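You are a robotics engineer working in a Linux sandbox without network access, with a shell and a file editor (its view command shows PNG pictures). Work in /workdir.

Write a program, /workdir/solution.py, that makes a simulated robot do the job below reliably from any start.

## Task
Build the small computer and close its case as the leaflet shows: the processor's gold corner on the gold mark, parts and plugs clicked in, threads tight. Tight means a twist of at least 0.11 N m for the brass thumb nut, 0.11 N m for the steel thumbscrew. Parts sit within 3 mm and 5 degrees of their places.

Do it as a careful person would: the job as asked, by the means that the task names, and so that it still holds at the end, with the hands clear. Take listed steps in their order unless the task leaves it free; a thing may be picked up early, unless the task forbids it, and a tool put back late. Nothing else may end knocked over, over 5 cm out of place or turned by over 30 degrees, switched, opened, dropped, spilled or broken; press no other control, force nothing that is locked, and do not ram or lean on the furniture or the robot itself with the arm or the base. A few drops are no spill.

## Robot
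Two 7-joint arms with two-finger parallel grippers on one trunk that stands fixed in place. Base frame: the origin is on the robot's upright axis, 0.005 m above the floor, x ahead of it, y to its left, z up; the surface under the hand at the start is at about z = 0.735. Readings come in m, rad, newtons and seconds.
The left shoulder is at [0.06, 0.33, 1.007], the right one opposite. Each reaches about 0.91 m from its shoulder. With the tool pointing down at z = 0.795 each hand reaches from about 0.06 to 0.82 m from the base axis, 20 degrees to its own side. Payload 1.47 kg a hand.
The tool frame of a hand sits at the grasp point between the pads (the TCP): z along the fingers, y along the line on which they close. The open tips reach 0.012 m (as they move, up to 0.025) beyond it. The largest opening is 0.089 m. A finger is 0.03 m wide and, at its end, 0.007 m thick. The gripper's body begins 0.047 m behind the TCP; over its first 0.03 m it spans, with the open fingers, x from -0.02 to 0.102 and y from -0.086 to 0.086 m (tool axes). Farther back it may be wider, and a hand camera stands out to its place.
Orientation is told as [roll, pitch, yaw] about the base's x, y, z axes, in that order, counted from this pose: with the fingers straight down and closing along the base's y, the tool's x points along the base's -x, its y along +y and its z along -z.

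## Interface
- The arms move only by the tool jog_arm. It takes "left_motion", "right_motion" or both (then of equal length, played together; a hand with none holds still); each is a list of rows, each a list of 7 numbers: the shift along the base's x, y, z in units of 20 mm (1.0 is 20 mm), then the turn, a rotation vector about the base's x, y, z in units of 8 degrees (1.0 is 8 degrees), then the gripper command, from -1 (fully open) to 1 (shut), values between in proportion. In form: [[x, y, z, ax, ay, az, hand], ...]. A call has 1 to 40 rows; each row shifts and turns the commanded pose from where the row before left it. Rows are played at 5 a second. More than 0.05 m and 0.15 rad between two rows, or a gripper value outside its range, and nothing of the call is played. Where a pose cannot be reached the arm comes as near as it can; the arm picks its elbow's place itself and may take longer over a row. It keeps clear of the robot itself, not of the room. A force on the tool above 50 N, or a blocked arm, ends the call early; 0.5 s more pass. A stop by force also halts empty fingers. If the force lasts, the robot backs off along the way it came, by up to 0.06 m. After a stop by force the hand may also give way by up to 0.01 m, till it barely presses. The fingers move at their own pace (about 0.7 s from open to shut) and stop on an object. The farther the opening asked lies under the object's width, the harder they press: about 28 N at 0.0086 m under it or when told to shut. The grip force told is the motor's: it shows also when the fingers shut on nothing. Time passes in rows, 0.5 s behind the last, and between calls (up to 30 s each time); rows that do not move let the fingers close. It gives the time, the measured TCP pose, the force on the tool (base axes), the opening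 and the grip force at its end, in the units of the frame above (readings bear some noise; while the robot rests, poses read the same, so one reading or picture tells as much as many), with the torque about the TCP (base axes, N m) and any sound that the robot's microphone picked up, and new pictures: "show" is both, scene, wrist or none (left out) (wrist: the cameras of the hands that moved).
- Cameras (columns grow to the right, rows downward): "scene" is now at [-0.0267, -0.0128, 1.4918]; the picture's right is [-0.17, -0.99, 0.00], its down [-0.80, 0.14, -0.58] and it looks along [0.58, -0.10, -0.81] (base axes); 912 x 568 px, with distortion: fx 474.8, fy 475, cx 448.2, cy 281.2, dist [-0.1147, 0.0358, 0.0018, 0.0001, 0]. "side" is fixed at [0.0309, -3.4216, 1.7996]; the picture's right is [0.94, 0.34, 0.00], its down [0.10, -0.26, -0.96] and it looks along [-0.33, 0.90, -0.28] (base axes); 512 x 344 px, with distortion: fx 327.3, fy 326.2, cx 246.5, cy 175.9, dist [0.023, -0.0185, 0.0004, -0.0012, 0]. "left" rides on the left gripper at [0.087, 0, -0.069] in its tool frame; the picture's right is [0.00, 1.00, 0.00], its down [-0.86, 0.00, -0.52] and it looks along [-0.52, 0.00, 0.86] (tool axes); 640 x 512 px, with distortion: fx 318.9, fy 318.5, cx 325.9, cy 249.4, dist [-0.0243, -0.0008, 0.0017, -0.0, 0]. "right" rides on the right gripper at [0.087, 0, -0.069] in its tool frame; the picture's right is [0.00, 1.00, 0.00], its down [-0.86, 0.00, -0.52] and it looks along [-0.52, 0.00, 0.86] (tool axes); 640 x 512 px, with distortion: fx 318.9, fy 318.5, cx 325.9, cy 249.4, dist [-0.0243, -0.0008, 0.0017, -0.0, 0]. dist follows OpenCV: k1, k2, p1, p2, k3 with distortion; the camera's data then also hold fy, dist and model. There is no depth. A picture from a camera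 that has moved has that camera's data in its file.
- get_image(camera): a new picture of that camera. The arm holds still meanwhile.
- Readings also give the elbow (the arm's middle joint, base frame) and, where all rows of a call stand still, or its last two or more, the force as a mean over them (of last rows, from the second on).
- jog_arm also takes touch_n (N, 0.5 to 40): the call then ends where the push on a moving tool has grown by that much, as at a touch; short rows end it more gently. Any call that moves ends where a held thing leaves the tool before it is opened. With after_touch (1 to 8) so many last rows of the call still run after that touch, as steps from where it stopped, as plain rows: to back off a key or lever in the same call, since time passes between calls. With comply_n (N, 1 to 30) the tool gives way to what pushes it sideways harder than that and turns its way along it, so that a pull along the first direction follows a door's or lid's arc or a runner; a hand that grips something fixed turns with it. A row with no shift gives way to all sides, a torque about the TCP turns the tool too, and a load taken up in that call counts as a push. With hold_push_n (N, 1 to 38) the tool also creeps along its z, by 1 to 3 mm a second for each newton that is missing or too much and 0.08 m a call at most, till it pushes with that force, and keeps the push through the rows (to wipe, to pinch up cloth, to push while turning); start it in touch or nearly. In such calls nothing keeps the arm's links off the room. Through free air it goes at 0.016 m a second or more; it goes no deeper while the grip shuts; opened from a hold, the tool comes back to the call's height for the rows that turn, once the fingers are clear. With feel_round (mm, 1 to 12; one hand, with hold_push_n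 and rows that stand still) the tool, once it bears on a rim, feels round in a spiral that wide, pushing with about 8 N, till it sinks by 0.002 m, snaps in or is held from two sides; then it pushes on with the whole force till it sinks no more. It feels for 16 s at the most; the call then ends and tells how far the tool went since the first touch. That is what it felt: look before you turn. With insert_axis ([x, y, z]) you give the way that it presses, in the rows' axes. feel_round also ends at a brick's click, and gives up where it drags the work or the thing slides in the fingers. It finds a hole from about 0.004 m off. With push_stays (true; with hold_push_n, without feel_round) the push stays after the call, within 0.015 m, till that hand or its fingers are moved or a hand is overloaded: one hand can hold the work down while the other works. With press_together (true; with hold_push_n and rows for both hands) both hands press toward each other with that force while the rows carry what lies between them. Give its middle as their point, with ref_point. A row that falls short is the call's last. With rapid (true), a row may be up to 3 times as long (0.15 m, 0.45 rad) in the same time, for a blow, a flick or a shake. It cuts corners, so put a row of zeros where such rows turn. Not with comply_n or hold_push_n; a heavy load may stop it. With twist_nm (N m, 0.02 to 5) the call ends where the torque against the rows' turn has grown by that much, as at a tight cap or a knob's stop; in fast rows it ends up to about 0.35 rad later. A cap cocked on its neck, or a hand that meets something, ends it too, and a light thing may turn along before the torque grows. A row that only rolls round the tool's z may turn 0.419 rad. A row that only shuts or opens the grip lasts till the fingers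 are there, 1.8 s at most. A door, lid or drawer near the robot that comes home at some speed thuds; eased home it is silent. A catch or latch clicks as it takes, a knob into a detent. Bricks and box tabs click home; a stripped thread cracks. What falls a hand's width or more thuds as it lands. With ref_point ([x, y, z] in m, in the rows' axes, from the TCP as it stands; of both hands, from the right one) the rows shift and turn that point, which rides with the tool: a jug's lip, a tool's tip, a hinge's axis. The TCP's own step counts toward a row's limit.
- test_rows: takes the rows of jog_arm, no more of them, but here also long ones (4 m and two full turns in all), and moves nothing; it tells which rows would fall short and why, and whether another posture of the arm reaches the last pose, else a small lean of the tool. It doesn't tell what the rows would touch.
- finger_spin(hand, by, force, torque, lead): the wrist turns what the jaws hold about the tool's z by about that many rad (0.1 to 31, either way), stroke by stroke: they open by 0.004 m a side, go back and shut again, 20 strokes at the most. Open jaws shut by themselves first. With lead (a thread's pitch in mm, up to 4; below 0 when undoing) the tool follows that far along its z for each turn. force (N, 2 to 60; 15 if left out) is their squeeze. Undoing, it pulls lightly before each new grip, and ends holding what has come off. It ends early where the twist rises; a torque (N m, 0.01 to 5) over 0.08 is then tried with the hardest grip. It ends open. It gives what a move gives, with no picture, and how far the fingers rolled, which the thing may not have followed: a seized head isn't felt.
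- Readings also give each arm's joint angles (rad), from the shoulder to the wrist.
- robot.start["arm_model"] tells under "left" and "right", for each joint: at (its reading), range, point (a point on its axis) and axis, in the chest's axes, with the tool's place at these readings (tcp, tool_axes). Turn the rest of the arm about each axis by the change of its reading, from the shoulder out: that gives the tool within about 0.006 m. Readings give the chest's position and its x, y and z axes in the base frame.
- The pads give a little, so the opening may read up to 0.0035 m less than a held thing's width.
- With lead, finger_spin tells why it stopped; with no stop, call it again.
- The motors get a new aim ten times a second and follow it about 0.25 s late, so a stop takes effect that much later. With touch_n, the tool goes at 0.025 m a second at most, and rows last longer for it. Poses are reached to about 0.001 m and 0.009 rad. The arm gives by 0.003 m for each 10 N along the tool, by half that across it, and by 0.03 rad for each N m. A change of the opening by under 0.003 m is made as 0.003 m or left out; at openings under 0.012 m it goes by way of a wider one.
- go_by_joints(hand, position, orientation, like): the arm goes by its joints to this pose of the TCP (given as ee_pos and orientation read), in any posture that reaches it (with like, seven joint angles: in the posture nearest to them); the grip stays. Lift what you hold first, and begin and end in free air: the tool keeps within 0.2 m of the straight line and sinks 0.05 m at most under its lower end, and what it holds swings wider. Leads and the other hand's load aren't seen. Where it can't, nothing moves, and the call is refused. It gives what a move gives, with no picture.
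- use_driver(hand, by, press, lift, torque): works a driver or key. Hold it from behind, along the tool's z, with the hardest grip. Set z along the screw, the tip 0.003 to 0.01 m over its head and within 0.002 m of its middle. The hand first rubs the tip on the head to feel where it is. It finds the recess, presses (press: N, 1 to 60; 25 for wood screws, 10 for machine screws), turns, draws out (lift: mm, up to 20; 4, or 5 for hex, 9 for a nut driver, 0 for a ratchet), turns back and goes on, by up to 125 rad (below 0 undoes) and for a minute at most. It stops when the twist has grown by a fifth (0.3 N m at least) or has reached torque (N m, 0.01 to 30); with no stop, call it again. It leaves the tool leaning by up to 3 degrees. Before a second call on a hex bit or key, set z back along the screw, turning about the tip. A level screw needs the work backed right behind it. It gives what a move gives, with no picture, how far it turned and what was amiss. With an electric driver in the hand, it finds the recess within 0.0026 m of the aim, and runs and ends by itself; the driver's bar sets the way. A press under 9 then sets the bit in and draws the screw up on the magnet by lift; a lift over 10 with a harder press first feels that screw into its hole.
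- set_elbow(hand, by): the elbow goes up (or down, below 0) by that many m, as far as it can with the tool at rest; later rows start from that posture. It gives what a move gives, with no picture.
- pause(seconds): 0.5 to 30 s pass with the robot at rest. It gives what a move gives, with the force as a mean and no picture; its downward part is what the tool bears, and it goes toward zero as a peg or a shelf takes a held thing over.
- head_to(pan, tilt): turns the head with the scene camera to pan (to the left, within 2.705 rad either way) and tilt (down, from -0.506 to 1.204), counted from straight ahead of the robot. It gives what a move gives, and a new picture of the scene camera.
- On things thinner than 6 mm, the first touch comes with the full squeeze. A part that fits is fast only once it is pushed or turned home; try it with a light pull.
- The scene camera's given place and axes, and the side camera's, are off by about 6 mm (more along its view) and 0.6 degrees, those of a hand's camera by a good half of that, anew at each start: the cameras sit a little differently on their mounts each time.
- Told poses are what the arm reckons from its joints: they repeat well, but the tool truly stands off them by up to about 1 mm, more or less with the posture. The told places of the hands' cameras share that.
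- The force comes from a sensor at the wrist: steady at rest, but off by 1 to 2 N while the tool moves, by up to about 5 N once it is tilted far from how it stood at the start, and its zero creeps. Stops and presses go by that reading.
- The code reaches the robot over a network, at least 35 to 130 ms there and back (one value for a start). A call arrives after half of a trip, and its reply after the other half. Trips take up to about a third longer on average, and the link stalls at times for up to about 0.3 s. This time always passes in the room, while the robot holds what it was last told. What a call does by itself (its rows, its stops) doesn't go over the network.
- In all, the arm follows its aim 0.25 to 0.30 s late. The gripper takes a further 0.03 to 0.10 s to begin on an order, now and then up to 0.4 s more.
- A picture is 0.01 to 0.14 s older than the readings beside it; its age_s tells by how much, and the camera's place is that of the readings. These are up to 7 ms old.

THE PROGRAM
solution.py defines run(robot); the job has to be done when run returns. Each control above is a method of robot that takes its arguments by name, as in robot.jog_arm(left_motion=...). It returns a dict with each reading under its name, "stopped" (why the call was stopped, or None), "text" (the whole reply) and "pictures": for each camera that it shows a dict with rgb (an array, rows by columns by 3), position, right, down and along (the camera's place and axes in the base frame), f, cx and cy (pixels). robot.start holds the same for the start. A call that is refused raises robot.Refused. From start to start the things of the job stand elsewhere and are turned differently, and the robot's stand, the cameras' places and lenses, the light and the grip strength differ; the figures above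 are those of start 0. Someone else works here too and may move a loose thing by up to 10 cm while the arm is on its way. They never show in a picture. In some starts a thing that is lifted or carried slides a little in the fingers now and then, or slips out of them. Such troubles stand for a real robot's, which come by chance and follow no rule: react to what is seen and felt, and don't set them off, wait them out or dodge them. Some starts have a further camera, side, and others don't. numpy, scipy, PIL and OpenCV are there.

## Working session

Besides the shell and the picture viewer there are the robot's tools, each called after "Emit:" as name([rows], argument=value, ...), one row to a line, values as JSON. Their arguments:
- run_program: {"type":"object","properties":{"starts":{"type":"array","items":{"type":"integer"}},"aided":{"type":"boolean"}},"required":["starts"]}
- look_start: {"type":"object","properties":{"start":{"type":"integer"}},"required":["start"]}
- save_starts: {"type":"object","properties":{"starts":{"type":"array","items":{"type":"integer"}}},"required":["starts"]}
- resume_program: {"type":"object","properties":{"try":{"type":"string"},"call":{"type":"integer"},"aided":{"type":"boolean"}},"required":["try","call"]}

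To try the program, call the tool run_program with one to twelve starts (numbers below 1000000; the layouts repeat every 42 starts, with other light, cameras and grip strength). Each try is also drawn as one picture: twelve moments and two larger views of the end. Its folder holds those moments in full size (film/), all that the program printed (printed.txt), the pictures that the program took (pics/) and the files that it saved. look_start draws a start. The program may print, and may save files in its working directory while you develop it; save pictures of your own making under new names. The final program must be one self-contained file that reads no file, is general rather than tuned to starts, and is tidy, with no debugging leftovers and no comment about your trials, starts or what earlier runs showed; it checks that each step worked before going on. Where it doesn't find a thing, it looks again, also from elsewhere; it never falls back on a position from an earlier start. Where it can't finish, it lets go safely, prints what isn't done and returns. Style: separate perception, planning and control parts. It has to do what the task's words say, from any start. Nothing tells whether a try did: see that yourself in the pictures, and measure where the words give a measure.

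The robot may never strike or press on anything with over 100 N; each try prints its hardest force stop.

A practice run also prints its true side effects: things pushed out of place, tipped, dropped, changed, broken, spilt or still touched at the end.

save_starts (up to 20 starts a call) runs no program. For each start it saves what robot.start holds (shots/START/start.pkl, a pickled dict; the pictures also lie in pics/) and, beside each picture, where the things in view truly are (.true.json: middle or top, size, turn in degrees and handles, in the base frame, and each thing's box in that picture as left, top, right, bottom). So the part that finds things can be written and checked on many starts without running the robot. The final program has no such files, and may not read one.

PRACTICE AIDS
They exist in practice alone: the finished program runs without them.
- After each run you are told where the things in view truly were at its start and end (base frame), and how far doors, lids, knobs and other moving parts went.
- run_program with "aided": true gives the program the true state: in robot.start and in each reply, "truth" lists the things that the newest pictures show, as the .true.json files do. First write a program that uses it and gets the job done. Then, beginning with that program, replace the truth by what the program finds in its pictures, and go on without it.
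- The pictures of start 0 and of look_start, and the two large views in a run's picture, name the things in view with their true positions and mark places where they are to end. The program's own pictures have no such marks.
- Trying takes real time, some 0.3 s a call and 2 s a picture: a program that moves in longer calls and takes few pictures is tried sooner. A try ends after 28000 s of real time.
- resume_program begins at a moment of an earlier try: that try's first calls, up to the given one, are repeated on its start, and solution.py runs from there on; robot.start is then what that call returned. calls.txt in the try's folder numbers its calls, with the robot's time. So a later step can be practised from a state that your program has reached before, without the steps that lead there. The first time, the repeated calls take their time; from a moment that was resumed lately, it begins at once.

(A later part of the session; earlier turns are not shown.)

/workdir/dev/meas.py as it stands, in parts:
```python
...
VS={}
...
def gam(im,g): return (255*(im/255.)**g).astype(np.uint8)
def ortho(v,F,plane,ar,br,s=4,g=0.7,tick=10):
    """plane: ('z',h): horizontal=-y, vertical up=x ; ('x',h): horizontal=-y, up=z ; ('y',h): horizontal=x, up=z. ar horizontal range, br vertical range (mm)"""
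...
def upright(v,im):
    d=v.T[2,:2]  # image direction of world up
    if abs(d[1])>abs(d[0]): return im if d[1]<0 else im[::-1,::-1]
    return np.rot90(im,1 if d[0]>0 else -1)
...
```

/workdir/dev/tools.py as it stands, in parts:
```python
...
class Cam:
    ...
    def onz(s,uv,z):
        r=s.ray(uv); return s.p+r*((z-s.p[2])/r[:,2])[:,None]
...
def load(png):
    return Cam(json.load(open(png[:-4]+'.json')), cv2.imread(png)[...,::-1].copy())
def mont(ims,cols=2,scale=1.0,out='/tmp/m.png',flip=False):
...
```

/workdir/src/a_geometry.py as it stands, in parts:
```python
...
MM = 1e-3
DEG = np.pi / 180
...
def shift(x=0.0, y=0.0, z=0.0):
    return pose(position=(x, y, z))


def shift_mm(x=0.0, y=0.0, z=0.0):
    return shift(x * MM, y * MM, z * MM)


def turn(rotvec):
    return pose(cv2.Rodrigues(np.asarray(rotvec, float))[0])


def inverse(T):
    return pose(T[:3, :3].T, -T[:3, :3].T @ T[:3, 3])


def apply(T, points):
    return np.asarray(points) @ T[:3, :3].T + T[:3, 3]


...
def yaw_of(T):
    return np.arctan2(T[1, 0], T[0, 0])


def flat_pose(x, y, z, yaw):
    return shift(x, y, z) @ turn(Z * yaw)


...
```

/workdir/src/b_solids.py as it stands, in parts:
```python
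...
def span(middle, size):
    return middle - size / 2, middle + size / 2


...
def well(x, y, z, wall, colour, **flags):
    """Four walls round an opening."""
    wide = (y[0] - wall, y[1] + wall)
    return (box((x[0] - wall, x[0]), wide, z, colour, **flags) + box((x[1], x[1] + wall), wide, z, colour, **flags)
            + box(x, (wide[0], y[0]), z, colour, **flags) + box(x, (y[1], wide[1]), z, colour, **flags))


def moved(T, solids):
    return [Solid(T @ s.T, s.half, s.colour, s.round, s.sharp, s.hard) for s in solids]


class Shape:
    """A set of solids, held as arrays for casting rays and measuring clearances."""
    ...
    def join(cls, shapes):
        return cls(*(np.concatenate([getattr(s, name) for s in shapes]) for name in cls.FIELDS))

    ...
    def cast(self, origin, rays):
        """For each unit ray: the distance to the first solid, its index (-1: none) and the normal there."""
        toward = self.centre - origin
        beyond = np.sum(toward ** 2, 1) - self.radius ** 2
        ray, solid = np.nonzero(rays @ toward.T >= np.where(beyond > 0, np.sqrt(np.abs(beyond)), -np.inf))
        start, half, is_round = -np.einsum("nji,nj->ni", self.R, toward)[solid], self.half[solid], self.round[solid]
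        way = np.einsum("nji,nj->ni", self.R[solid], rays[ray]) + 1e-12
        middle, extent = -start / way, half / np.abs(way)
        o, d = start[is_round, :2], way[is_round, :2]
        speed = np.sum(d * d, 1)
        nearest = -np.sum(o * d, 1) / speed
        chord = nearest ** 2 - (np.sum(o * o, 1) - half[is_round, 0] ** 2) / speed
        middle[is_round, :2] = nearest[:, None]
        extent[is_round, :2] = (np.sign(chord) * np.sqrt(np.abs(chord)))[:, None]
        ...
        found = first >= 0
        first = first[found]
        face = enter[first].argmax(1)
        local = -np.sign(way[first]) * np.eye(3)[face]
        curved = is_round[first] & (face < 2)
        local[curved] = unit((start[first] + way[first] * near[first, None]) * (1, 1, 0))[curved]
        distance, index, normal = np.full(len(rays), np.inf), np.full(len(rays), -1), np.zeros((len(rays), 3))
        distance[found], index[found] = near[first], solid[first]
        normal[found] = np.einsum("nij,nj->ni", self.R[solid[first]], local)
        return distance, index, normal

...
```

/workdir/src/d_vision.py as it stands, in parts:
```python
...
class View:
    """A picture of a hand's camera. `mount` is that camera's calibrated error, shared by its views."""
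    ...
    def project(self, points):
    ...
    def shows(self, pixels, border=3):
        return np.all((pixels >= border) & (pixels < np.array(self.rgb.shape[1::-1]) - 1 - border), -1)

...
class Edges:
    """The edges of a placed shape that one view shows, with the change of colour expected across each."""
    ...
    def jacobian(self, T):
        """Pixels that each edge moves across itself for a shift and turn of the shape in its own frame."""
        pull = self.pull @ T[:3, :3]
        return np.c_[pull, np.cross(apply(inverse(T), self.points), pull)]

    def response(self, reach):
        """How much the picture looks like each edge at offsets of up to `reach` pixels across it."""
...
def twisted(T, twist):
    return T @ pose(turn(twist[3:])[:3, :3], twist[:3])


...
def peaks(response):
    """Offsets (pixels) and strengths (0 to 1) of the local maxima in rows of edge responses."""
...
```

View /tmp/m.png

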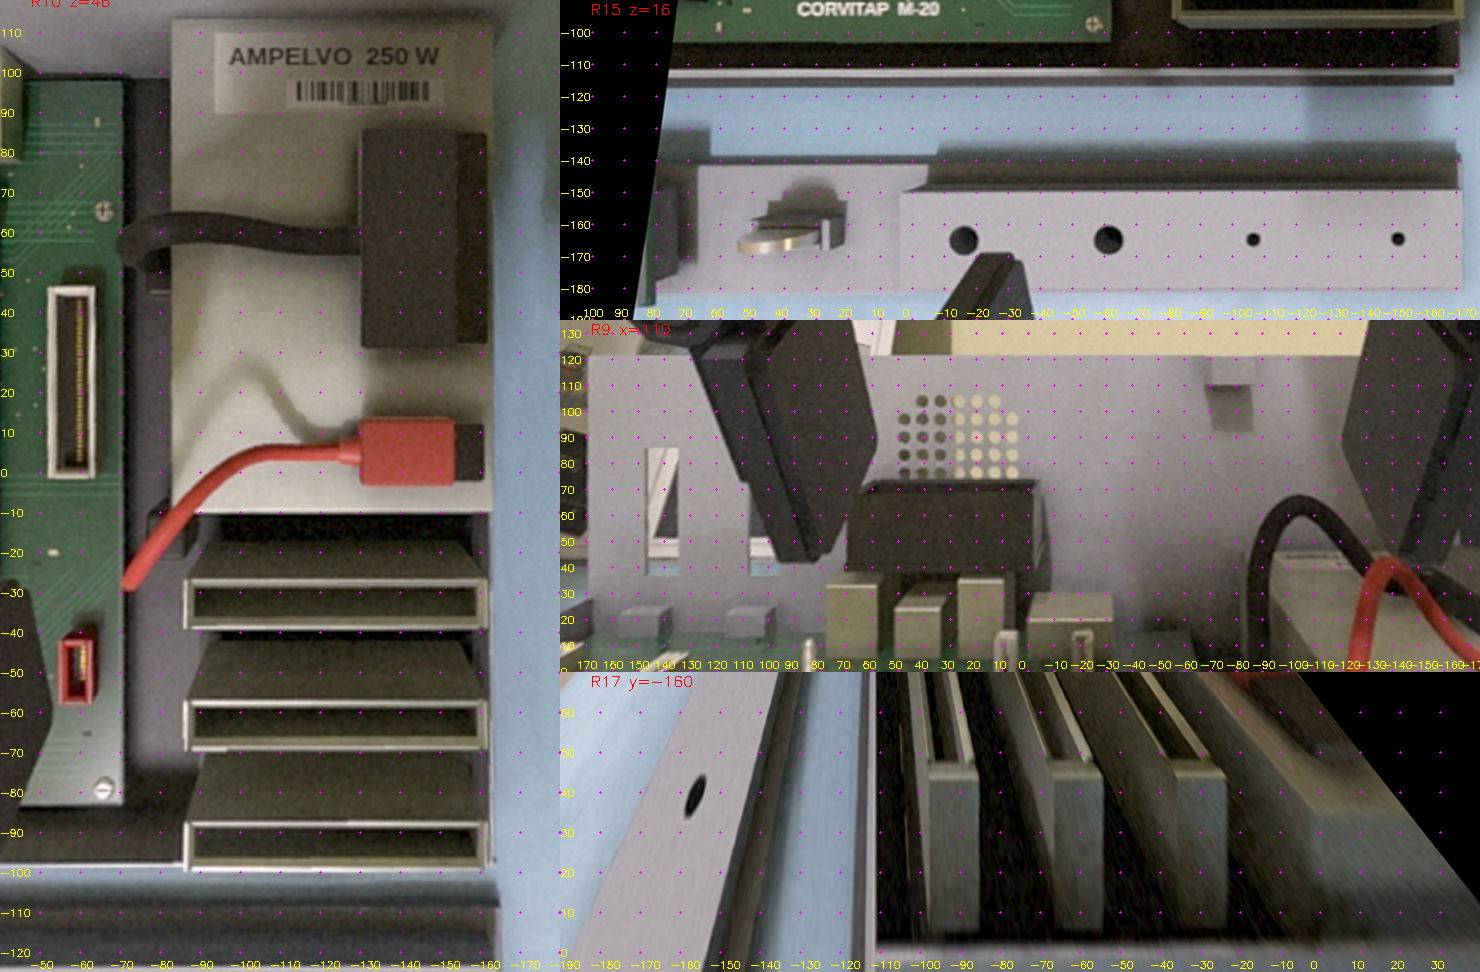

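```bash
cd /workdir; cat > src/c0_gripper.py <<'E'
BLACK, DARK, GREY, STEEL, WHITE = (22, 22, 22), (48, 48, 50), (135, 138, 148), (150, 150, 145), (215, 212, 200)
BOARD_GREEN, CARD_GREEN, RED, BLUE = (25, 70, 38), (30, 100, 50), (175, 35, 32), (35, 65, 150)
BRASS, ORANGE, BENCH_BLUE, ZINC = (175, 130, 45), (180, 100, 40), (125, 170, 205), (105, 108, 105)


def strut(a, b, thickness, width):
    """A link of the gripper between two points (y, z) in mm."""
    a, b = np.array(a), np.array(b)
    link = box(width, np.linalg.norm(b - a) + 0.8 * thickness, thickness, DARK, sharp=False)
    return moved(shift_mm(0, *(a + b) / 2) @ turn(X * np.arctan2(*(b - a)[::-1])), link)


def tip_reach(opening):
    """How far the finger tips stand beyond the TCP: they swing on links 55 mm long."""
    return np.sqrt(0.055 ** 2 - (opening / 2 - 0.009) ** 2) - 0.0299


def gripper_shape(opening):
    """The hand in its tool frame; the two pads come first."""
    h, t = opening / 2 / MM, tip_reach(opening) / MM
    pivot, knuckle, elbow = (h + 9.5, t - 45), (h + 26, t - 60), (48 + h - h * h / 170, -42 - 0.2 * h - h * h / 125)
    finger = (box(31, (h, h + 6.8), (t - 39, t), DARK, sharp=False)
              + box(17, (h + 6, h + 13), (t - 42, t - 6), DARK, sharp=False)
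              + strut(pivot, knuckle, 14, 17) + strut(knuckle, elbow, 12, 14) + strut(pivot, (20, -76), 13, 27))
    body = (box((-24, 31), 102, (-75, -48), WHITE, sharp=False) + box(78, 106, (-150, -75), WHITE, sharp=False)
            + rod(0, 0, (-250, -150), 90, WHITE, sharp=False))
    camera = box(29, 30, 29, DARK, sharp=False) + box((-70, 0), 14, 14, DARK, sharp=False)
    fingers = [solid for pair in zip(finger, moved(turn(Z * np.pi), finger)) for solid in pair]
    return Shape.of(fingers, body, moved(shift_mm(94, 0, -82) @ turn(Y * -31 * DEG), camera))
E
cat > dev/tune.py <<'E'
exec(open('/workdir/dev/meas.py').read())
for f in ('b_solids','c0_gripper','d_vision'): exec(open(f'/workdir/src/{f}.py').read())
import re
def mkview(m):
    v=View(m.d,np.eye(4),m.d['tool'],gripper_shape(m.d['width']).at(m.d['tool'])); v.told=m.T; v.name=m.name; v.tag=m.tag; return v
VW={n:mkview(m) for n,m in VS.items()}
TABLE=Shape.of(box(3000,3000,(-20,0),BENCH_BLUE,sharp=False)).at(shift(0.5,0,0.735))
def tune(text,F,views,scenery=TABLE,reaches=(7,6,5,4,3,3),free_pose=(5,),sig=3.0,spacing=2.5):
    p=[]; 
    def sub(m): p.append(float(m.group(1))); return 'p[%d]'%(len(p)-1)
    code=re.sub(r'~(-?[\d.]+)',sub,text); p=np.array(p); p0=p.copy(); cc=compile(code,'m','exec')
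    def build(p):
        g=dict(globals(),p=p); exec(cc,g); return g['S']
    for reach in reaches:
        S=build(p); E=[Edges(v,S.at(F),scenery,spacing) for v in views]
        own=np.concatenate([e.owners for e in E]); P=apply(inverse(F),np.concatenate([e.points for e in E])); J6=np.concatenate([e.jacobian(F) for e in E])
        u=np.einsum('nji,nj->ni',S.R[own],P-S.centre[own])/S.half[own]; J=[]
        for k in range(len(p)):
            q=p.copy(); q[k]+=0.01; S2=build(q); P2=np.einsum('nij,nj->ni',S2.R[own],u*S2.half[own])+S2.centre[own]; J.append(np.sum((P2-P)*J6[:,:3],1)/0.01)
        J=np.array(J+[J6[:,k]*(1e-3 if k<3 else DEG) for k in free_pose]).T
        w=np.concatenate([e.weight for e in E]); pl,st=peaks(np.concatenate([e.response(reach) for e in E])); rows=np.arange(len(J)); step=np.zeros(J.shape[1]); off=np.r_[p-p0,np.zeros(len(free_pose))]
        for width in np.geomspace(reach/2,max(0.7,reach/5),6):
            pull=st/(1+((pl-(J@step)[:,None])/width)**2)**2; n=pull.argmax(1); W=J.T*(pull[rows,n]*w); H=W@J+np.eye(len(step))/sig**2
            step=np.linalg.solve(H,W@pl[rows,n]-off/sig**2)
        p=p+step[:len(p)]; tw=np.zeros(6)
        for k,s in zip(free_pose,step[len(p):]): tw[k]=s*(1e-3 if k<3 else DEG)
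        F=twisted(F,tw)
    sd=np.sqrt(np.diag(np.linalg.inv(H)))
    print('support',((st*(abs(pl-(J@step)[:,None])<0.8)).max(1)@w/w.sum()).round(2),'pose',F[:3,3]*1e3,round(yaw_of(F)/DEG,3),'weak',[(round(p[k],1).item(),round(sd[k],1).item()) for k in range(len(p)) if sd[k]>0.4])
    return re.sub(r'p\[(\d+)\]',lambda m:'~%.1f'%p[int(m.group(1))],code),build(p),F
def overlay(v,S,scenery=TABLE,scale=3,g=0.7,crop=None,pad=8):
    e=Edges(v,S,scenery,2.5); 
    x0,y0,x1,y1=crop or (*np.maximum(e.pixels.min(0)-pad,0).astype(int),*(e.pixels.max(0)+pad).astype(int))
    im=cv2.resize(gam(v.rgb[y0:y1,x0:x1,::-1],g),None,fx=scale,fy=scale,interpolation=cv2.INTER_CUBIC)
    pl,st=peaks(e.response(3)); ok=(st*(abs(pl)<0.8)).max(1)>0.4
    for q,o in zip((e.pixels-(x0,y0)+.5)*scale-.5,ok): cv2.circle(im,tuple((q*8).astype(int)),7,(255,255,0) if o else (255,0,255),-1,cv2.LINE_8,3)
    return np.ascontiguousarray(upright(v,im))
E
cat > dev/m_case.txt <<'E'
top, sx, sy, slot_top, latch_top, bay_top, rear, high = ~16, ~-3.5, ~53.7, ~22, ~32, ~48, ~112, ~122
socket_top, guide_top, stud, collar, stud_top = ~22.5, ~25.5, ~43, ~28, ~40
frame = box((~-118, ~118), (~-173, ~173), (0, ~4), DARK) + box((rear, rear + 2), (~-169, ~169), (4, high), GREY)
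rim = ~22
frame += box(span(~-112, 2), 338, (4, rim), GREY) + box((-112, rear), span(~168, 2), (4, rim), GREY) + box((-112, rear), span(~-168, 2), (4, rim), GREY)
hole_x, tab_x, tab_w, tab_z, hole_d = ~102, ~94, ~16, ~112, ~4.5
for y in (~80, ~-80):
    frame += box((tab_x, rear), span(y, tab_w), (tab_z, high), GREY) + rod(hole_x, y, (high, high + 0.05), hole_d, BLACK, hard=False)
board = box((~-102.6, ~108.8), (~-60.5, ~164.5), (top - 1.6, top), BOARD_GREEN) + box(span(sx, ~48), span(sy, ~48), (top, socket_top), WHITE)
guide = box((~20.5, ~23.5), (~12, ~20), (socket_top, guide_top), WHITE)
for k in range(4):
    for m in (1, -1):
        board += moved(shift_mm(sx, sy) @ turn(Z * k * np.pi / 2) @ shift(0, (m - 1) * guide[0].T[1, 3]), guide)
for s in (-1, 1):
    board += rod(sx + s * stud, sy, (top, collar), ~9.5, STEEL) + rod(sx + s * stud, sy, (collar, stud_top), ~4, STEEL)
for x in np.linspace(~-28.3, ~24.6, 7):
    board += rod(x, ~93, (top, ~24), ~6.5, STEEL)
hx, hy, hw, pw = ~-60.5, ~129, ~33, ~22.5
board += well(span(hx, hw), span(hy, hw), (top, ~20), ~2, BLACK) + box(span(hx, pw), span(hy, pw), (top, ~17), STEEL)
board += well(span(~-84.6, ~4), span(~75.8, ~20.5), (top, ~24), ~1.5, BLACK)
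for y in (~2.4, ~-21.4):
    board += box(span(sx, ~139), span(y, ~6), (top, slot_top), BLACK)
    for s in (-1, 1):
        board += box(span(~-3.5 + s * ~67, ~7), span(y, ~6.5), (slot_top, latch_top), WHITE)
board += well(span(~21.1, ~50.5), span(~-47.4, ~10), (top, ~24), ~1.5, WHITE)
board += well(span(~-59, ~15), span(~-48.4, ~6), (top, ~24), ~1.5, RED)
pci_top, pci_gap, pci_wall = ~25, ~2.2, ~2.7
board += well(span(~57.8, ~35), span(~149.4, pci_gap), (top, pci_top), pci_wall, WHITE) + well(span(~57.9, ~22), span(~110, pci_gap), (top, pci_top), pci_wall, WHITE)
for y in (~148, ~108):
    frame += box((~105, rear), span(y, ~16), (top, ~24), GREY)
io = ~85
board += box((io, rear), (~49, ~68), (top, ~45), STEEL) + box((io, rear), (~28, ~44), (top, ~38), STEEL) + box((io, rear), (~6, ~22), (top, ~46), STEEL) + box((io, rear), (~-30, ~-2), (top, ~32), STEEL)
frame += well(span(~97, ~26), span(~27.5, ~61), (~48, ~73), ~1.5, BLACK)
frame += box((~-10, rear), (~-163, ~-83), (4, ~46), STEEL)
for x in (~-33, ~-63, ~-93):
    frame += well(span(x, ~8.5), span(~-123.5, ~71.5), (4, bay_top), ~1.5, ZINC)
for x in (~55, ~-22):
    frame += box(span(x, ~12), (~-80, ~-68), (4, ~24), BLACK)
S = Shape.of(frame, board)
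E
cat > /tmp/t.py <<'E'
exec(open('dev/tune.py').read())
C=flat_pose(0.551,-0.060,0.735,-13.9*DEG)
vs=[v for v in VW.values() if v.tag in('board','rear','psu','bay','cpu')]
t,S,C=tune(open('dev/m_case.txt').read(),C,vs); print(t); open('dev/m_case2.txt','w').write(t); pickle.dump(C,open('dev/C0.pkl','wb'))
mont([overlay(VW[n],S.at(C),scale=2,crop=(90,60,560,460)) for n in('L6','R5')],2)
E
time python3 /tmp/t.py
```

```text
support 0.65 pose [551. -60. 735.] -13.758 weak [(116.9, 0.5)]
top, sx, sy, slot_top, latch_top, bay_top, rear, high = ~15.4, ~-3.5, ~53.8, ~21.5, ~32.7, ~47.5, ~114.6, ~121.5
socket_top, guide_top, stud, collar, stud_top = ~21.1, ~24.3, ~44.1, ~27.3, ~40.0
frame = box((~-117.6, ~116.9), (~-171.8, ~172.4), (0, ~4.3), DARK) + box((rear, rear + 2), (~-168.5, ~172.1), (4, high), GREY)
rim = ~27.2
frame += box(span(~-112.5, 2), 338, (4, rim), GREY) + box((-112, rear), span(~168.8, 2), (4, rim), GREY) + box((-112, rear), span(~-167.6, 2), (4, rim), GREY)
hole_x, tab_x, tab_w, tab_z, hole_d = ~103.6, ~95.6, ~15.8, ~110.6, ~4.7
for y in (~80.0, ~-79.3):
    frame += box((tab_x, rear), span(y, tab_w), (tab_z, high), GREY) + rod(hole_x, y, (high, high + 0.05), hole_d, BLACK, hard=False)
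board = box((~-102.7, ~109.6), (~-61.4, ~164.9), (top - 1.6, top), BOARD_GREEN) + box(span(sx, ~48.1), span(sy, ~48.0), (top, socket_top), WHITE)
guide = box((~21.7, ~23.9), (~13.0, ~20.1), (socket_top, guide_top), WHITE)
for k in range(4):
    for m in (1, -1):
        board += moved(shift_mm(sx, sy) @ turn(Z * k * np.pi / 2) @ shift(0, (m - 1) * guide[0].T[1, 3]), guide)
for s in (-1, 1):
    board += rod(sx + s * stud, sy, (top, collar), ~9.0, STEEL) + rod(sx + s * stud, sy, (collar, stud_top), ~3.9, STEEL)
for x in np.linspace(~-28.7, ~25.4, 7):
    board += rod(x, ~93.9, (top, ~22.8), ~6.1, STEEL)
hx, hy, hw, pw = ~-60.6, ~129.9, ~32.5, ~22.2
board += well(span(hx, hw), span(hy, hw), (top, ~19.7), ~2.1, BLACK) + box(span(hx, pw), span(hy, pw), (top, ~16.3), STEEL)
board += well(span(~-85.5, ~5.6), span(~76.8, ~24.5), (top, ~23.1), ~0.0, BLACK)
for y in (~1.7, ~-22.4):
    board += box(span(sx, ~138.6), span(y, ~6.5), (top, slot_top), BLACK)
    for s in (-1, 1):
        board += box(span(~-3.5 + s * ~67.1, ~8.1), span(y, ~6.4), (slot_top, latch_top), WHITE)
board += well(span(~21.5, ~50.8), span(~-49.4, ~9.7), (top, ~22.8), ~1.8, WHITE)
board += well(span(~-60.5, ~17.9), span(~-49.6, ~7.0), (top, ~22.4), ~-0.0, RED)
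pci_top, pci_gap, pci_wall = ~23.7, ~4.1, ~1.8
board += well(span(~59.5, ~36.6), span(~151.0, pci_gap), (top, pci_top), pci_wall, WHITE) + well(span(~59.5, ~22.6), span(~111.0, pci_gap), (top, pci_top), pci_wall, WHITE)
for y in (~146.5, ~106.5):
    frame += box((~105.5, rear), span(y, ~15.1), (top, ~23.5), GREY)
io = ~85.7
board += box((io, rear), (~49.9, ~67.9), (top, ~41.9), STEEL) + box((io, rear), (~27.9, ~43.8), (top, ~32.8), STEEL) + box((io, rear), (~5.8, ~21.7), (top, ~43.7), STEEL) + box((io, rear), (~-32.3, ~-2.3), (top, ~28.7), STEEL)
frame += well(span(~98.0, ~26.5), span(~27.9, ~65.0), (~45.5, ~73.5), ~0.0, BLACK)
frame += box((~-10.6, rear), (~-163.3, ~-82.6), (4, ~44.8), STEEL)
for x in (~-32.7, ~-62.7, ~-92.7):
    frame += well(span(x, ~10.2), span(~-123.5, ~73.2), (4, bay_top), ~1.0, ZINC)
for x in (~52.9, ~-21.7):
    frame += box(span(x, ~11.9), (~-81.9, ~-68.7), (4, ~24.8), BLACK)
S = Shape.of(frame, board)

real	0m28.043s
user	0m42.317s
sys	0m1.554s
```

View /tmp/m.png

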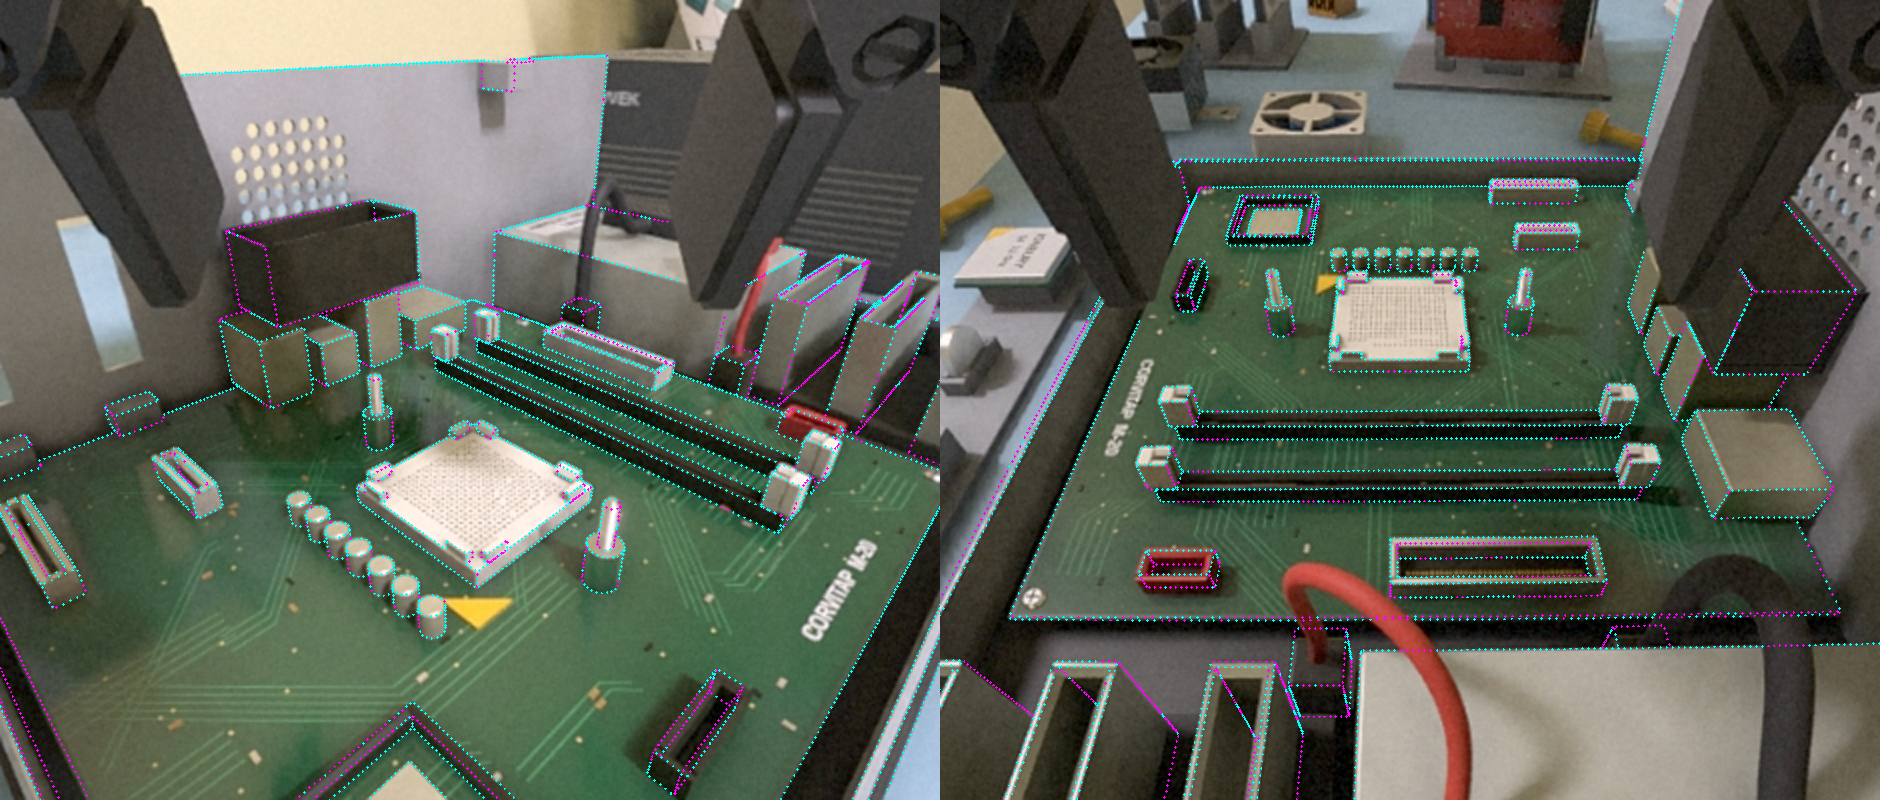

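```bash
cd /workdir
python3 -c "
exec(open('dev/meas.py').read())
K=flat_pose(0.7275,0.3265,0.735,-23*DEG); D=flat_pose(0.514,0.386,0.735,-18*DEG); H=flat_pose(0.526,-0.434,0.735,-92*DEG)
print(apply(inverse(K),[(.751,.386,.757),(.737,.351,.757),(.719,.306,.778),(.702,.263,.778)])*1e3)
ims=[ortho('L29',K,('z',30),(-110,110),(-95,95),2.7),ortho('L31',K,('y',-62),(-95,95),(-10,100),3.1),ortho('L35',D,('z',15),(-70,70),(-70,70),3.6),ortho('R19',H,('z',124),(-190,190),(-130,130),1.55,0.5,20),ortho('R24',H,('x',0),(-80,80),(100,170),3.6,0.5),ortho('L30',K,('x',50),(-100,100),(-10,100),2.9)]
ims[1]=np.vstack([ims[1][:,:576],ims[4][:170,:576]]); ims[4]=ortho('R22',H,('x',118),(-190,190),(-30,170),1.55,0.5,20)
mont(ims,3)
"
```

```text
[[ -1.62  63.95  22.  ]
 [ -0.83  26.26  22.  ]
 [  0.19 -22.19  43.  ]
 [  1.34 -68.42  43.  ]]
```

View /tmp/m.png

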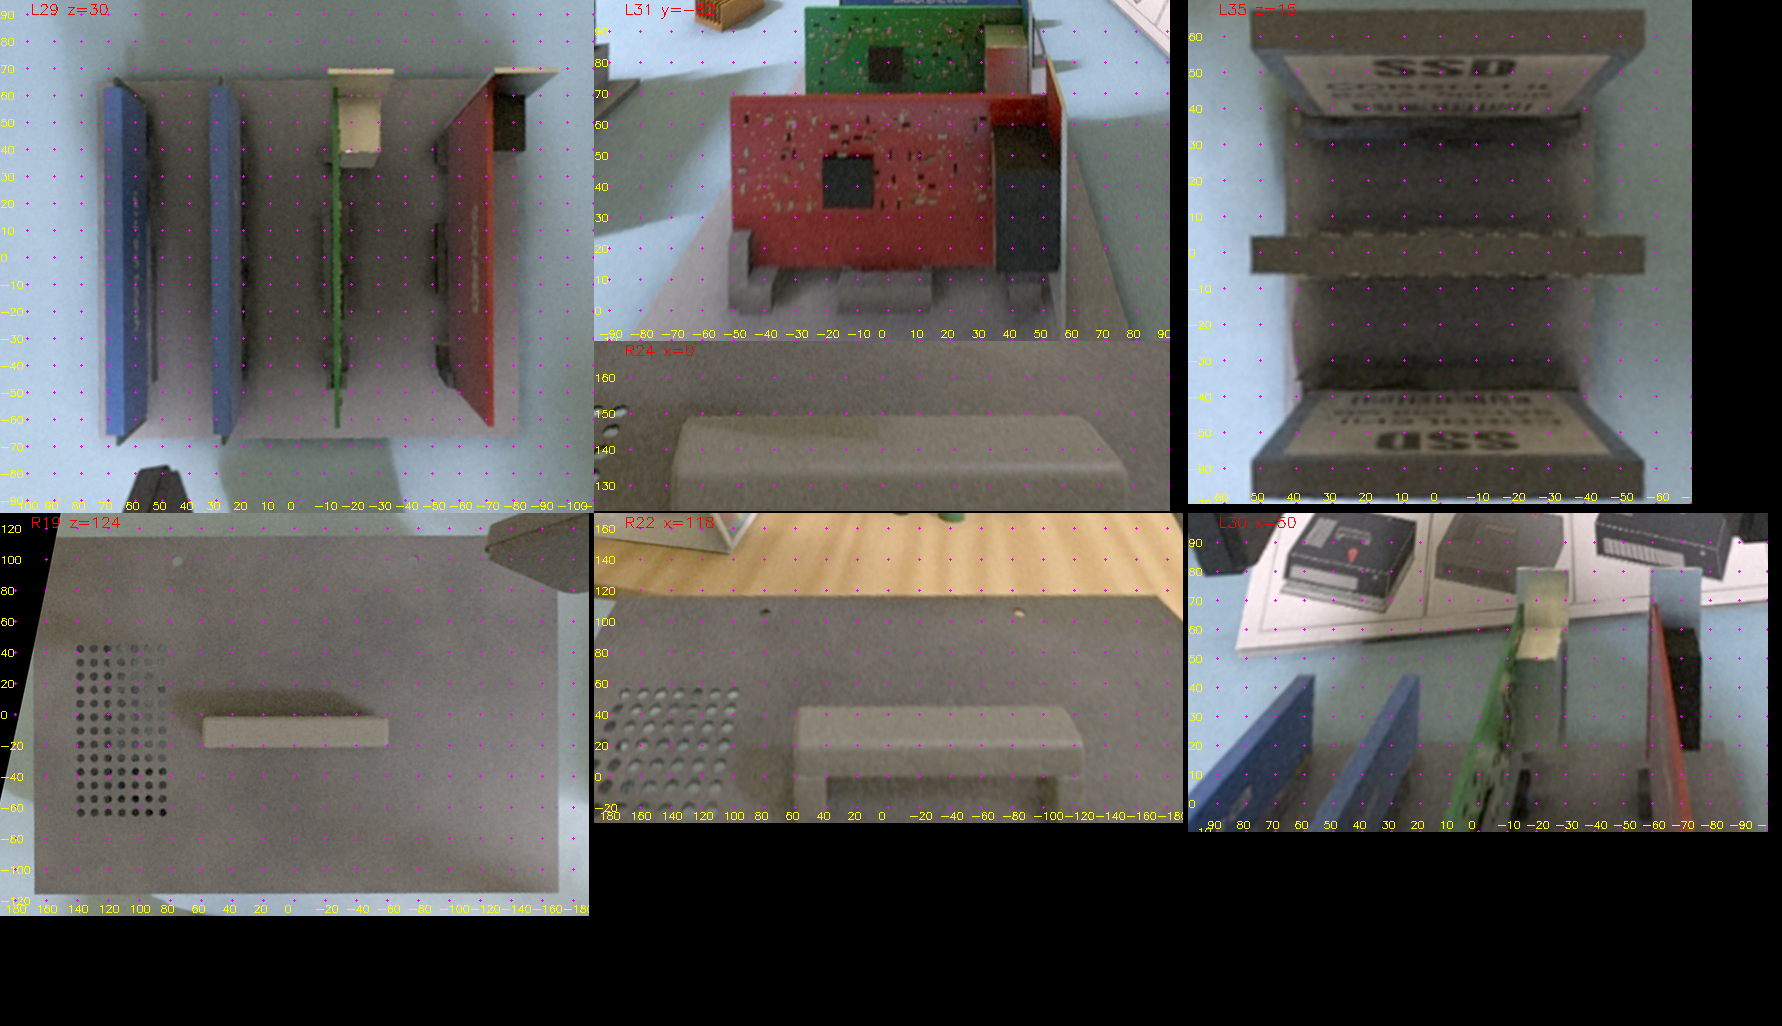

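```bash
cd /workdir; cat > dev/tune_parts.py <<'E'
exec(open('dev/tune.py').read())
C=pickle.load(open('dev/C0.pkl','rb')); g=dict(globals()); exec(open('dev/m_case2.txt').read().replace('~',''),g); SC=Shape.join([TABLE,g['S'].at(C)])
def near(F,d): 
    return [v for v in VW.values() if v.tag not in('hand','fingers') and np.linalg.norm(v.eye-F[:3,3])<d and v.shows(v.project(F[:3,3]),40) and v.project(F[:3,3])[1]<460]
def lying(x,y,az,r0,tilt,length): return flat_pose(x,y,0.735,az*DEG)@shift_mm(-length/2,0,r0)@turn(Y*tilt*DEG)
K=flat_pose(0.7275,0.3265,0.735,-22.5*DEG)
M={
'tray':('''S=Shape.of(box(~46,(~-277,~34),(0,~4),GREY), box(~31,(~-273,~-98),(4,(top:=~17)),GREY), box(~28,~28,(4,16),GREY),
 *[rod(0,y,(top,top+.05),d,BLACK) for y,d in ((~-118,(b:=~9)),(~-163,b),(~-208,(s:=~4.7)),(~-253,s))], box(~7,span((cy:=~-57),~24),(4,~11),GREY),
 box(40,40,(~16,(m:=~19)),CARD_GREEN),box((w:=~37),w,(m,~21),WHITE), moved(shift_mm(0,cy,~14)@turn(Y*np.pi/2),rod(0,0,3.2,20,STEEL)))''',C@shift_mm(-164.7,100.7),0.33,(0,1,5),'L16'),
'cooler':('''S=Shape.of(box(~56,~56,(0,(m:=~25)),STEEL),box((w:=~58),w,(m,~40),BLACK),box(~106,~14,((t:=~14)-2,t),STEEL),rod((h:=~44),0,(t,t+.05),(d:=~5),BLACK),rod(-h,0,(t,t+.05),d,BLACK))''',flat_pose(.462,.261,.735,-12*DEG),0.25,(0,1,5),'L19'),
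'fan':('''S=Shape.of(box((w:=~60),w,(0,(t:=~25)),WHITE),rod(0,0,(t,t+.05),~56,BLUE),rod(0,0,(t,t+.1),~22,WHITE),box(56,(s:=~3),(t,t+.1),WHITE),box(s,56,(t,t+.1),WHITE),*[rod(a*(h:=~25),b*h,(t,t+.05),~4.4,DARK) for a in(-1,1) for b in (-1,1)])''',flat_pose(.555,.182,.735,76*DEG),0.25,(0,1,5),'L25'),
'sink':('''S=Shape.of(box(32,32,(0,~4),ORANGE),*[box(32,span(y,~1.6),(3,~20),ORANGE) for y in np.linspace(-15.2,15.2,7)])''',flat_pose(.612,.466,.735,45*DEG),0.3,(0,1,5),'L28'),
'nut':('''S=Shape.of(rod(0,0,(0,(m:=~38)),~8,BRASS),rod(0,0,(m,~49),~18,BRASS))''',lying(.366,.149,-118,4,83,49),0.26,(0,1,2,3,4),'L13'),
'screw':('''S=Shape.of(rod(0,0,(0,(a:=~8)),~4,STEEL),rod(0,0,(a,(m:=~11)),~9,STEEL),rod(0,0,(m,~23),~18,STEEL))''',None,0.26,(0,1,2,3,4),'L13'),
'red':('''S=Shape.of(box((-51.5,(e:=~50.5)),1.6,(~9,~64),RED),box((e,e+1),(~-16,~2),(4,76),STEEL),box((~33,e),(~-12,0),(~17,~55),BLACK),box(span(~-13,~16),(-2.3,0),span(~37,~16),BLACK))''',K@shift_mm(1,-61,4.3),0.27,(0,1,2,3,5),'L31'),
'green':('''S=Shape.of(box((-51.5,(e:=~50.5)),1.6,(9,~64),CARD_GREEN),box((e,e+1),(~-16,~2),(4,76),STEEL),box((~33,e),(~-14,0),(~17,~55),STEEL),box(span(~-13,~16),(-2.3,0),span(~37,~16),BLACK))''',K@shift_mm(0,-15,4.3),0.23,(0,1,2,3,5),'L34'),
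'ram':('''S=Shape.of(box(~133,1.4,(0,~31),BOARD_GREEN),box(~126,~7,(~6,34),BLUE))''',K@shift_mm(-1,64,5),0.22,(0,1,2,3,5),'L33'),
'rack':('''S=Shape.of(box((~-78,~78),(~-93,~86),(0,4),GREY))''',K,0.3,(5,),'L30'),
'disks':('''S=Shape.of(box(~108,~90,(0,4),GREY),*[box(span(x,~11),~74,(4,~26),GREY)+box(span(x,7),70,(5,~105),DARK)+box(span(x,7.2),~60,(~35,~97),WHITE) for x in (-40,0,40)])''',flat_pose(0.514,0.386,0.735,-18*DEG),0.32,(0,1,5),'L38'),
'hood':('''S=Shape.of(box(~236,~346,(0,(t:=~120)),DARK),box((x:=span(~-10,~16)),~106,(~142,~152),ZINC),box(x,span((l:=~48),(w:=~10)),(t,143),ZINC),box(x,span(-l,w),(t,143),ZINC),
 *[rod(~103,y,(t,t+.05),~6,BENCH_BLUE) for y in (~80,~-80)], *[rod(x,y,(t,t+.05),~5,BLACK) for x in np.linspace(~-64,~44,13) for y in np.linspace(~88,~142,7)])''',flat_pose(0.526,-0.434,0.735,-92*DEG),0.45,(0,1,5),'R20'),
'plug':('''S=Shape.of(box(~52,~11,((m:=~8),~30),DARK),box(~50,~9,(0,m),BLACK),rod(0,0,(30,~36),~8,DARK))''',flat_pose(.572,-.214,.786,-13.8*DEG)@turn(X*-np.pi/2)@shift_mm(0,0,-15),0.22,(0,1,2,4),'R12'),
'data':('''S=Shape.of(box(~16,~8,((m:=~8),~30),RED),box(~13.5,~5,(0,m),BLACK),rod(0,0,(30,~36),~6,RED))''',C@shift_mm(6.5,-144.5,49)@turn(X*-np.pi/2)@shift_mm(0,0,-15),0.22,(0,1,2,4),'R12'),
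}
from tools import load
c=load('runs/003_start0/pics/015_left.png'); uv=np.array([639,511])-((np.array([(1243-960,1181-768),(1292-960,1154-768)])+.5)/1.5-.5); h=BA['H'][0]; c.p=c.p+c.R@h[:3]; c.R=c.R@turn(h[3:])[:3,:3]
a,b=c.onz(uv[:1],.737)[0],c.onz(uv[1:],.748)[0]; Fs=flat_pose(*a,np.arctan2(*(b-a)[1::-1]))@turn(Y*60*DEG)
ims=[]
for n,(t,F,d,fp,vn) in M.items():
    F=Fs if F is None else F; vs=near(F,d)
    if n=='hood': vs=[v for v in VW.values() if v.tag in('hood','handle')]
    print(n,len(vs),end=' '); t,S,F=tune(t,F,vs,SC,free_pose=fp,sig=2); print('  ',' '.join(re.findall(r'~(-?[\d.]+)',t)),'tilt %.1f'%np.degrees(np.arccos(F[2,2])))
    im=overlay(VW[vn],S.at(F),SC,scale=3); s=min(1.3,380/max(im.shape[:2])); ims.append(cv2.resize(im,None,fx=s,fy=s,interpolation=cv2.INTER_AREA))
mont(ims,5)
E
time python3 dev/tune_parts.py
```

```text
tray 15 Traceback (most recent call last):
  File "/workdir/dev/tune_parts.py", line 33, in <module>
    print(n,len(vs),end=' '); t,S,F=tune(t,F,vs,SC,free_pose=fp,sig=2); print('  ',' '.join(re.findall(r'~(-?[\d.]+)',t)),'tilt %.1f'%np.degrees(np.arccos(F[2,2])))
                                    ~~~~^^^^^^^^^^^^^^^^^^^^^^^^^^^^^^
  File "<string>", line 11, in tune
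  File "m", line 2
SyntaxError: assignment expression cannot be used in a comprehension iterable expression

real	0m0.424s
user	0m0.546s
sys	0m0.074s
```

View /tmp/m.png

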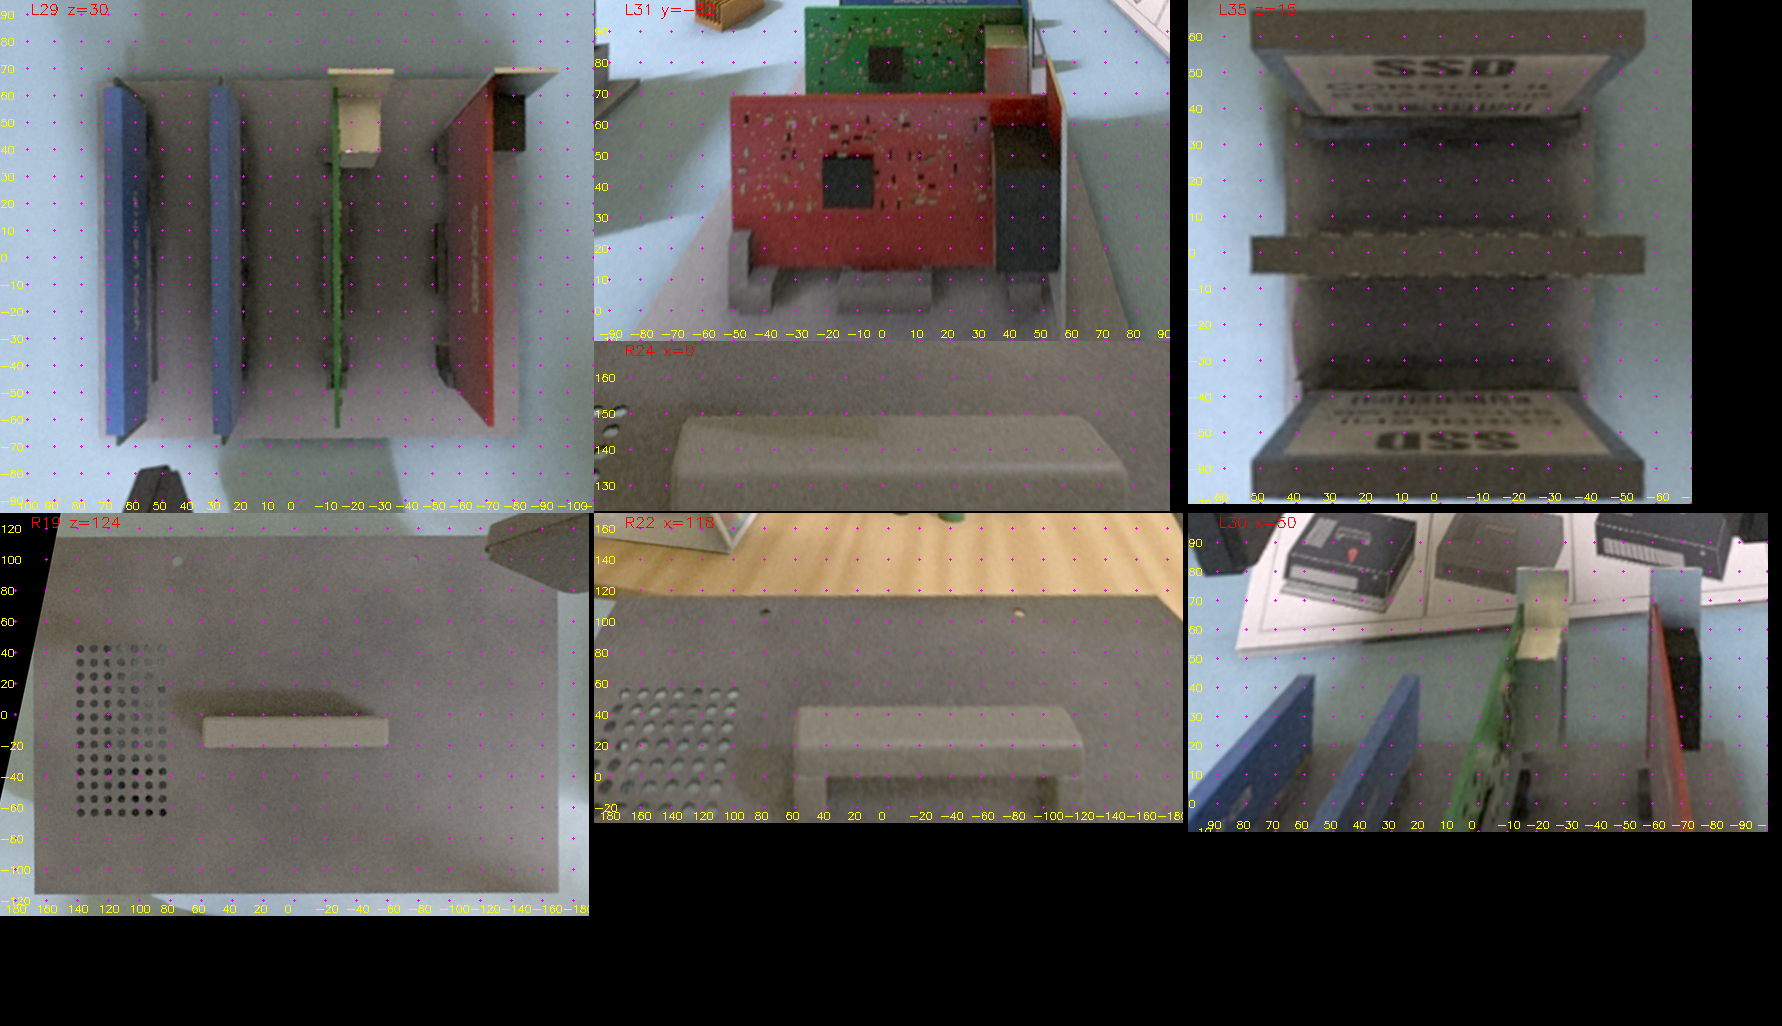

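```bash
cd /workdir; sed -i "s/'tray':('''S=/'tray':('''b,s=~9,~4.7;S=/; s/(b:=~9)/b/; s/(s:=~4.7)/s/" dev/tune_parts.py; time python3 dev/tune_parts.py | tee dev/tune_parts.out
```

```text
tray 15 support 0.61 pose [414.66  77.59 735.  ] -13.572 weak [(-277.2, 1.0), (-272.3, 0.4)]
   9.0 4.0 43.7 -277.2 32.9 3.1 30.1 -272.3 -97.0 16.5 29.2 29.7 -117.2 -162.2 -207.3 -252.4 10.4 -57.2 26.9 13.3 15.4 20.0 37.1 20.0 13.0 tilt 0.0
cooler 7 support 0.57 pose [462.45 261.01 735.  ] -12.09 weak []
   58.4 57.0 25.1 58.1 39.0 108.0 14.6 13.5 41.4 4.3 tilt 0.0
fan 5 support 0.87 pose [554.92 182.15 735.  ] 76.497 weak []
   60.3 24.1 56.6 25.2 3.4 25.0 4.1 tilt 0.0
sink 5 support 0.52 pose [612.07 466.78 735.  ] 45.266 weak [(3.8, 0.7)]
   3.8 1.4 19.0 tilt 0.0
nut 5 support 0.78 pose [376.77 171.58 738.49] -117.997 weak []
   38.5 7.9 48.8 17.9 tilt 83.1
screw 8 support 0.23 pose [428.63 169.59 738.9 ] -80.375 weak [(8.3, 0.9), (4.0, 0.4), (10.1, 0.8), (6.4, 0.8), (23.4, 0.8)]
   8.3 4.0 10.1 6.4 23.4 15.6 tilt 70.1
red 5 support 0.63 pose [704.91 270.89 739.64] -22.812 weak [(22.0, 0.4), (15.9, 0.5)]
   50.6 8.4 63.8 -15.9 2.2 32.6 -13.6 22.0 55.6 -13.7 16.4 37.5 15.9 tilt 1.2
green 5 support 0.53 pose [722.69 313.62 738.73] -22.663 weak [(17.3, 0.5)]
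   50.8 64.5 -16.1 1.9 32.6 -13.9 17.3 56.0 -13.3 16.4 38.2 15.9 tilt 1.3
ram 0 Traceback (most recent call last):
  File "/workdir/dev/tune_parts.py", line 33, in <module>
    print(n,len(vs),end=' '); t,S,F=tune(t,F,vs,SC,free_pose=fp,sig=2); print('  ',' '.join(re.findall(r'~(-?[\d.]+)',t)),'tilt %.1f'%np.degrees(np.arccos(F[2,2])))
                                    ~~~~^^^^^^^^^^^^^^^^^^^^^^^^^^^^^^
  File "<string>", line 16, in tune
ValueError: need at least one array to concatenate

real	0m3.137s
user	0m5.936s
sys	0m0.091s
```

```bash
cd /workdir; sed -i "s/0\?\.735\b/0.7343/g; s/shift_mm(-164.7,100.7)/shift_mm(-164.7,100.7,-0.7)/; s/shift_mm(-1,64,5),0.22/shift_mm(-1,64,5),0.27/; s/a,b=c.onz(uv\[:1\],.737)\[0\],c.onz(uv\[1:\],.748)/a,b=c.onz(uv[:1],.743)[0],c.onz(uv[1:],.743)/; s/turn(Y\*60\*DEG)/turn(Y*90*DEG)/" dev/tune_parts.py; time python3 dev/tune_parts.py | tee dev/tune_parts.out
```

```text
tray 15 support 0.65 pose [414.68  77.63 734.3 ] -13.602 weak [(-277.3, 1.0), (-272.4, 0.4)]
   9.0 4.0 43.4 -277.3 32.8 3.7 30.2 -272.4 -97.2 17.1 29.0 28.8 -117.2 -162.3 -207.4 -252.5 9.6 -57.2 26.8 13.7 16.1 17.8 37.1 20.8 13.6 tilt 0.0
cooler 7 support 0.62 pose [462.45 261.01 734.3 ] -12.113 weak []
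   58.4 56.8 25.8 58.1 39.7 110.2 15.0 12.0 41.9 4.4 tilt 0.0
fan 5 support 0.89 pose [554.92 182.16 734.3 ] 76.495 weak []
   60.2 24.8 56.6 25.2 3.4 25.0 4.1 tilt 0.0
sink 5 support 0.53 pose [612.23 466.71 734.3 ] 45.396 weak [(4.1, 0.7)]
   4.1 1.9 19.5 tilt 0.0
nut 5 support 0.77 pose [376.76 171.58 738.5 ] -118.004 weak []
   38.6 7.9 48.8 17.9 tilt 83.1
screw 7 support 0.53 pose [430.5  168.74 742.96] -76.196 weak []
   8.3 3.4 12.1 10.7 21.9 17.9 tilt 89.4
red 5 support 0.64 pose [704.91 270.88 739.44] -22.818 weak [(14.2, 0.5), (15.8, 0.5)]
   50.6 8.5 64.0 -15.9 2.2 32.6 -13.7 14.2 55.8 -13.7 16.4 37.7 15.8 tilt 1.2
green 5 support 0.53 pose [722.7  313.61 738.7 ] -22.668 weak [(15.3, 0.4)]
   50.8 64.6 -16.0 1.9 32.6 -14.0 15.3 56.0 -13.3 16.4 38.2 15.8 tilt 1.3
ram 5 support 0.53 pose [750.61 384.05 738.87] -22.606 weak []
   132.0 31.8 123.7 6.6 9.4 tilt 4.5
rack 6 support 0.42 pose [727.5 326.5 734.3] -22.596 weak []
   -75.8 76.2 -92.0 86.2 tilt 0.0
disks 11 support 0.59 pose [513.82 386.47 734.3 ] -17.98 weak []
   115.7 89.8 13.5 76.7 29.4 105.0 59.9 31.7 100.5 tilt 0.0
hood 7 support 0.78 pose [ 525.69 -433.92  734.3 ] -91.813 weak []
   235.8 345.8 118.3 -10.1 17.4 109.2 140.0 151.2 48.9 11.1 101.9 2.8 80.5 -78.0 5.3 -64.1 43.9 88.0 142.1 tilt 0.0
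plug 7 support 0.58 pose [ 568.02 -227.85  785.86] -13.75 weak []
   51.7 10.1 7.0 29.1 49.7 9.2 37.3 6.6 tilt 90.0
data 10 support 0.65 pose [ 518.45 -215.73  784.58] -13.713 weak []
   15.5 7.4 7.1 29.3 13.9 4.9 34.5 6.0 tilt 90.0
real	0m6.381s
user	0m11.504s
sys	0m0.224s
```

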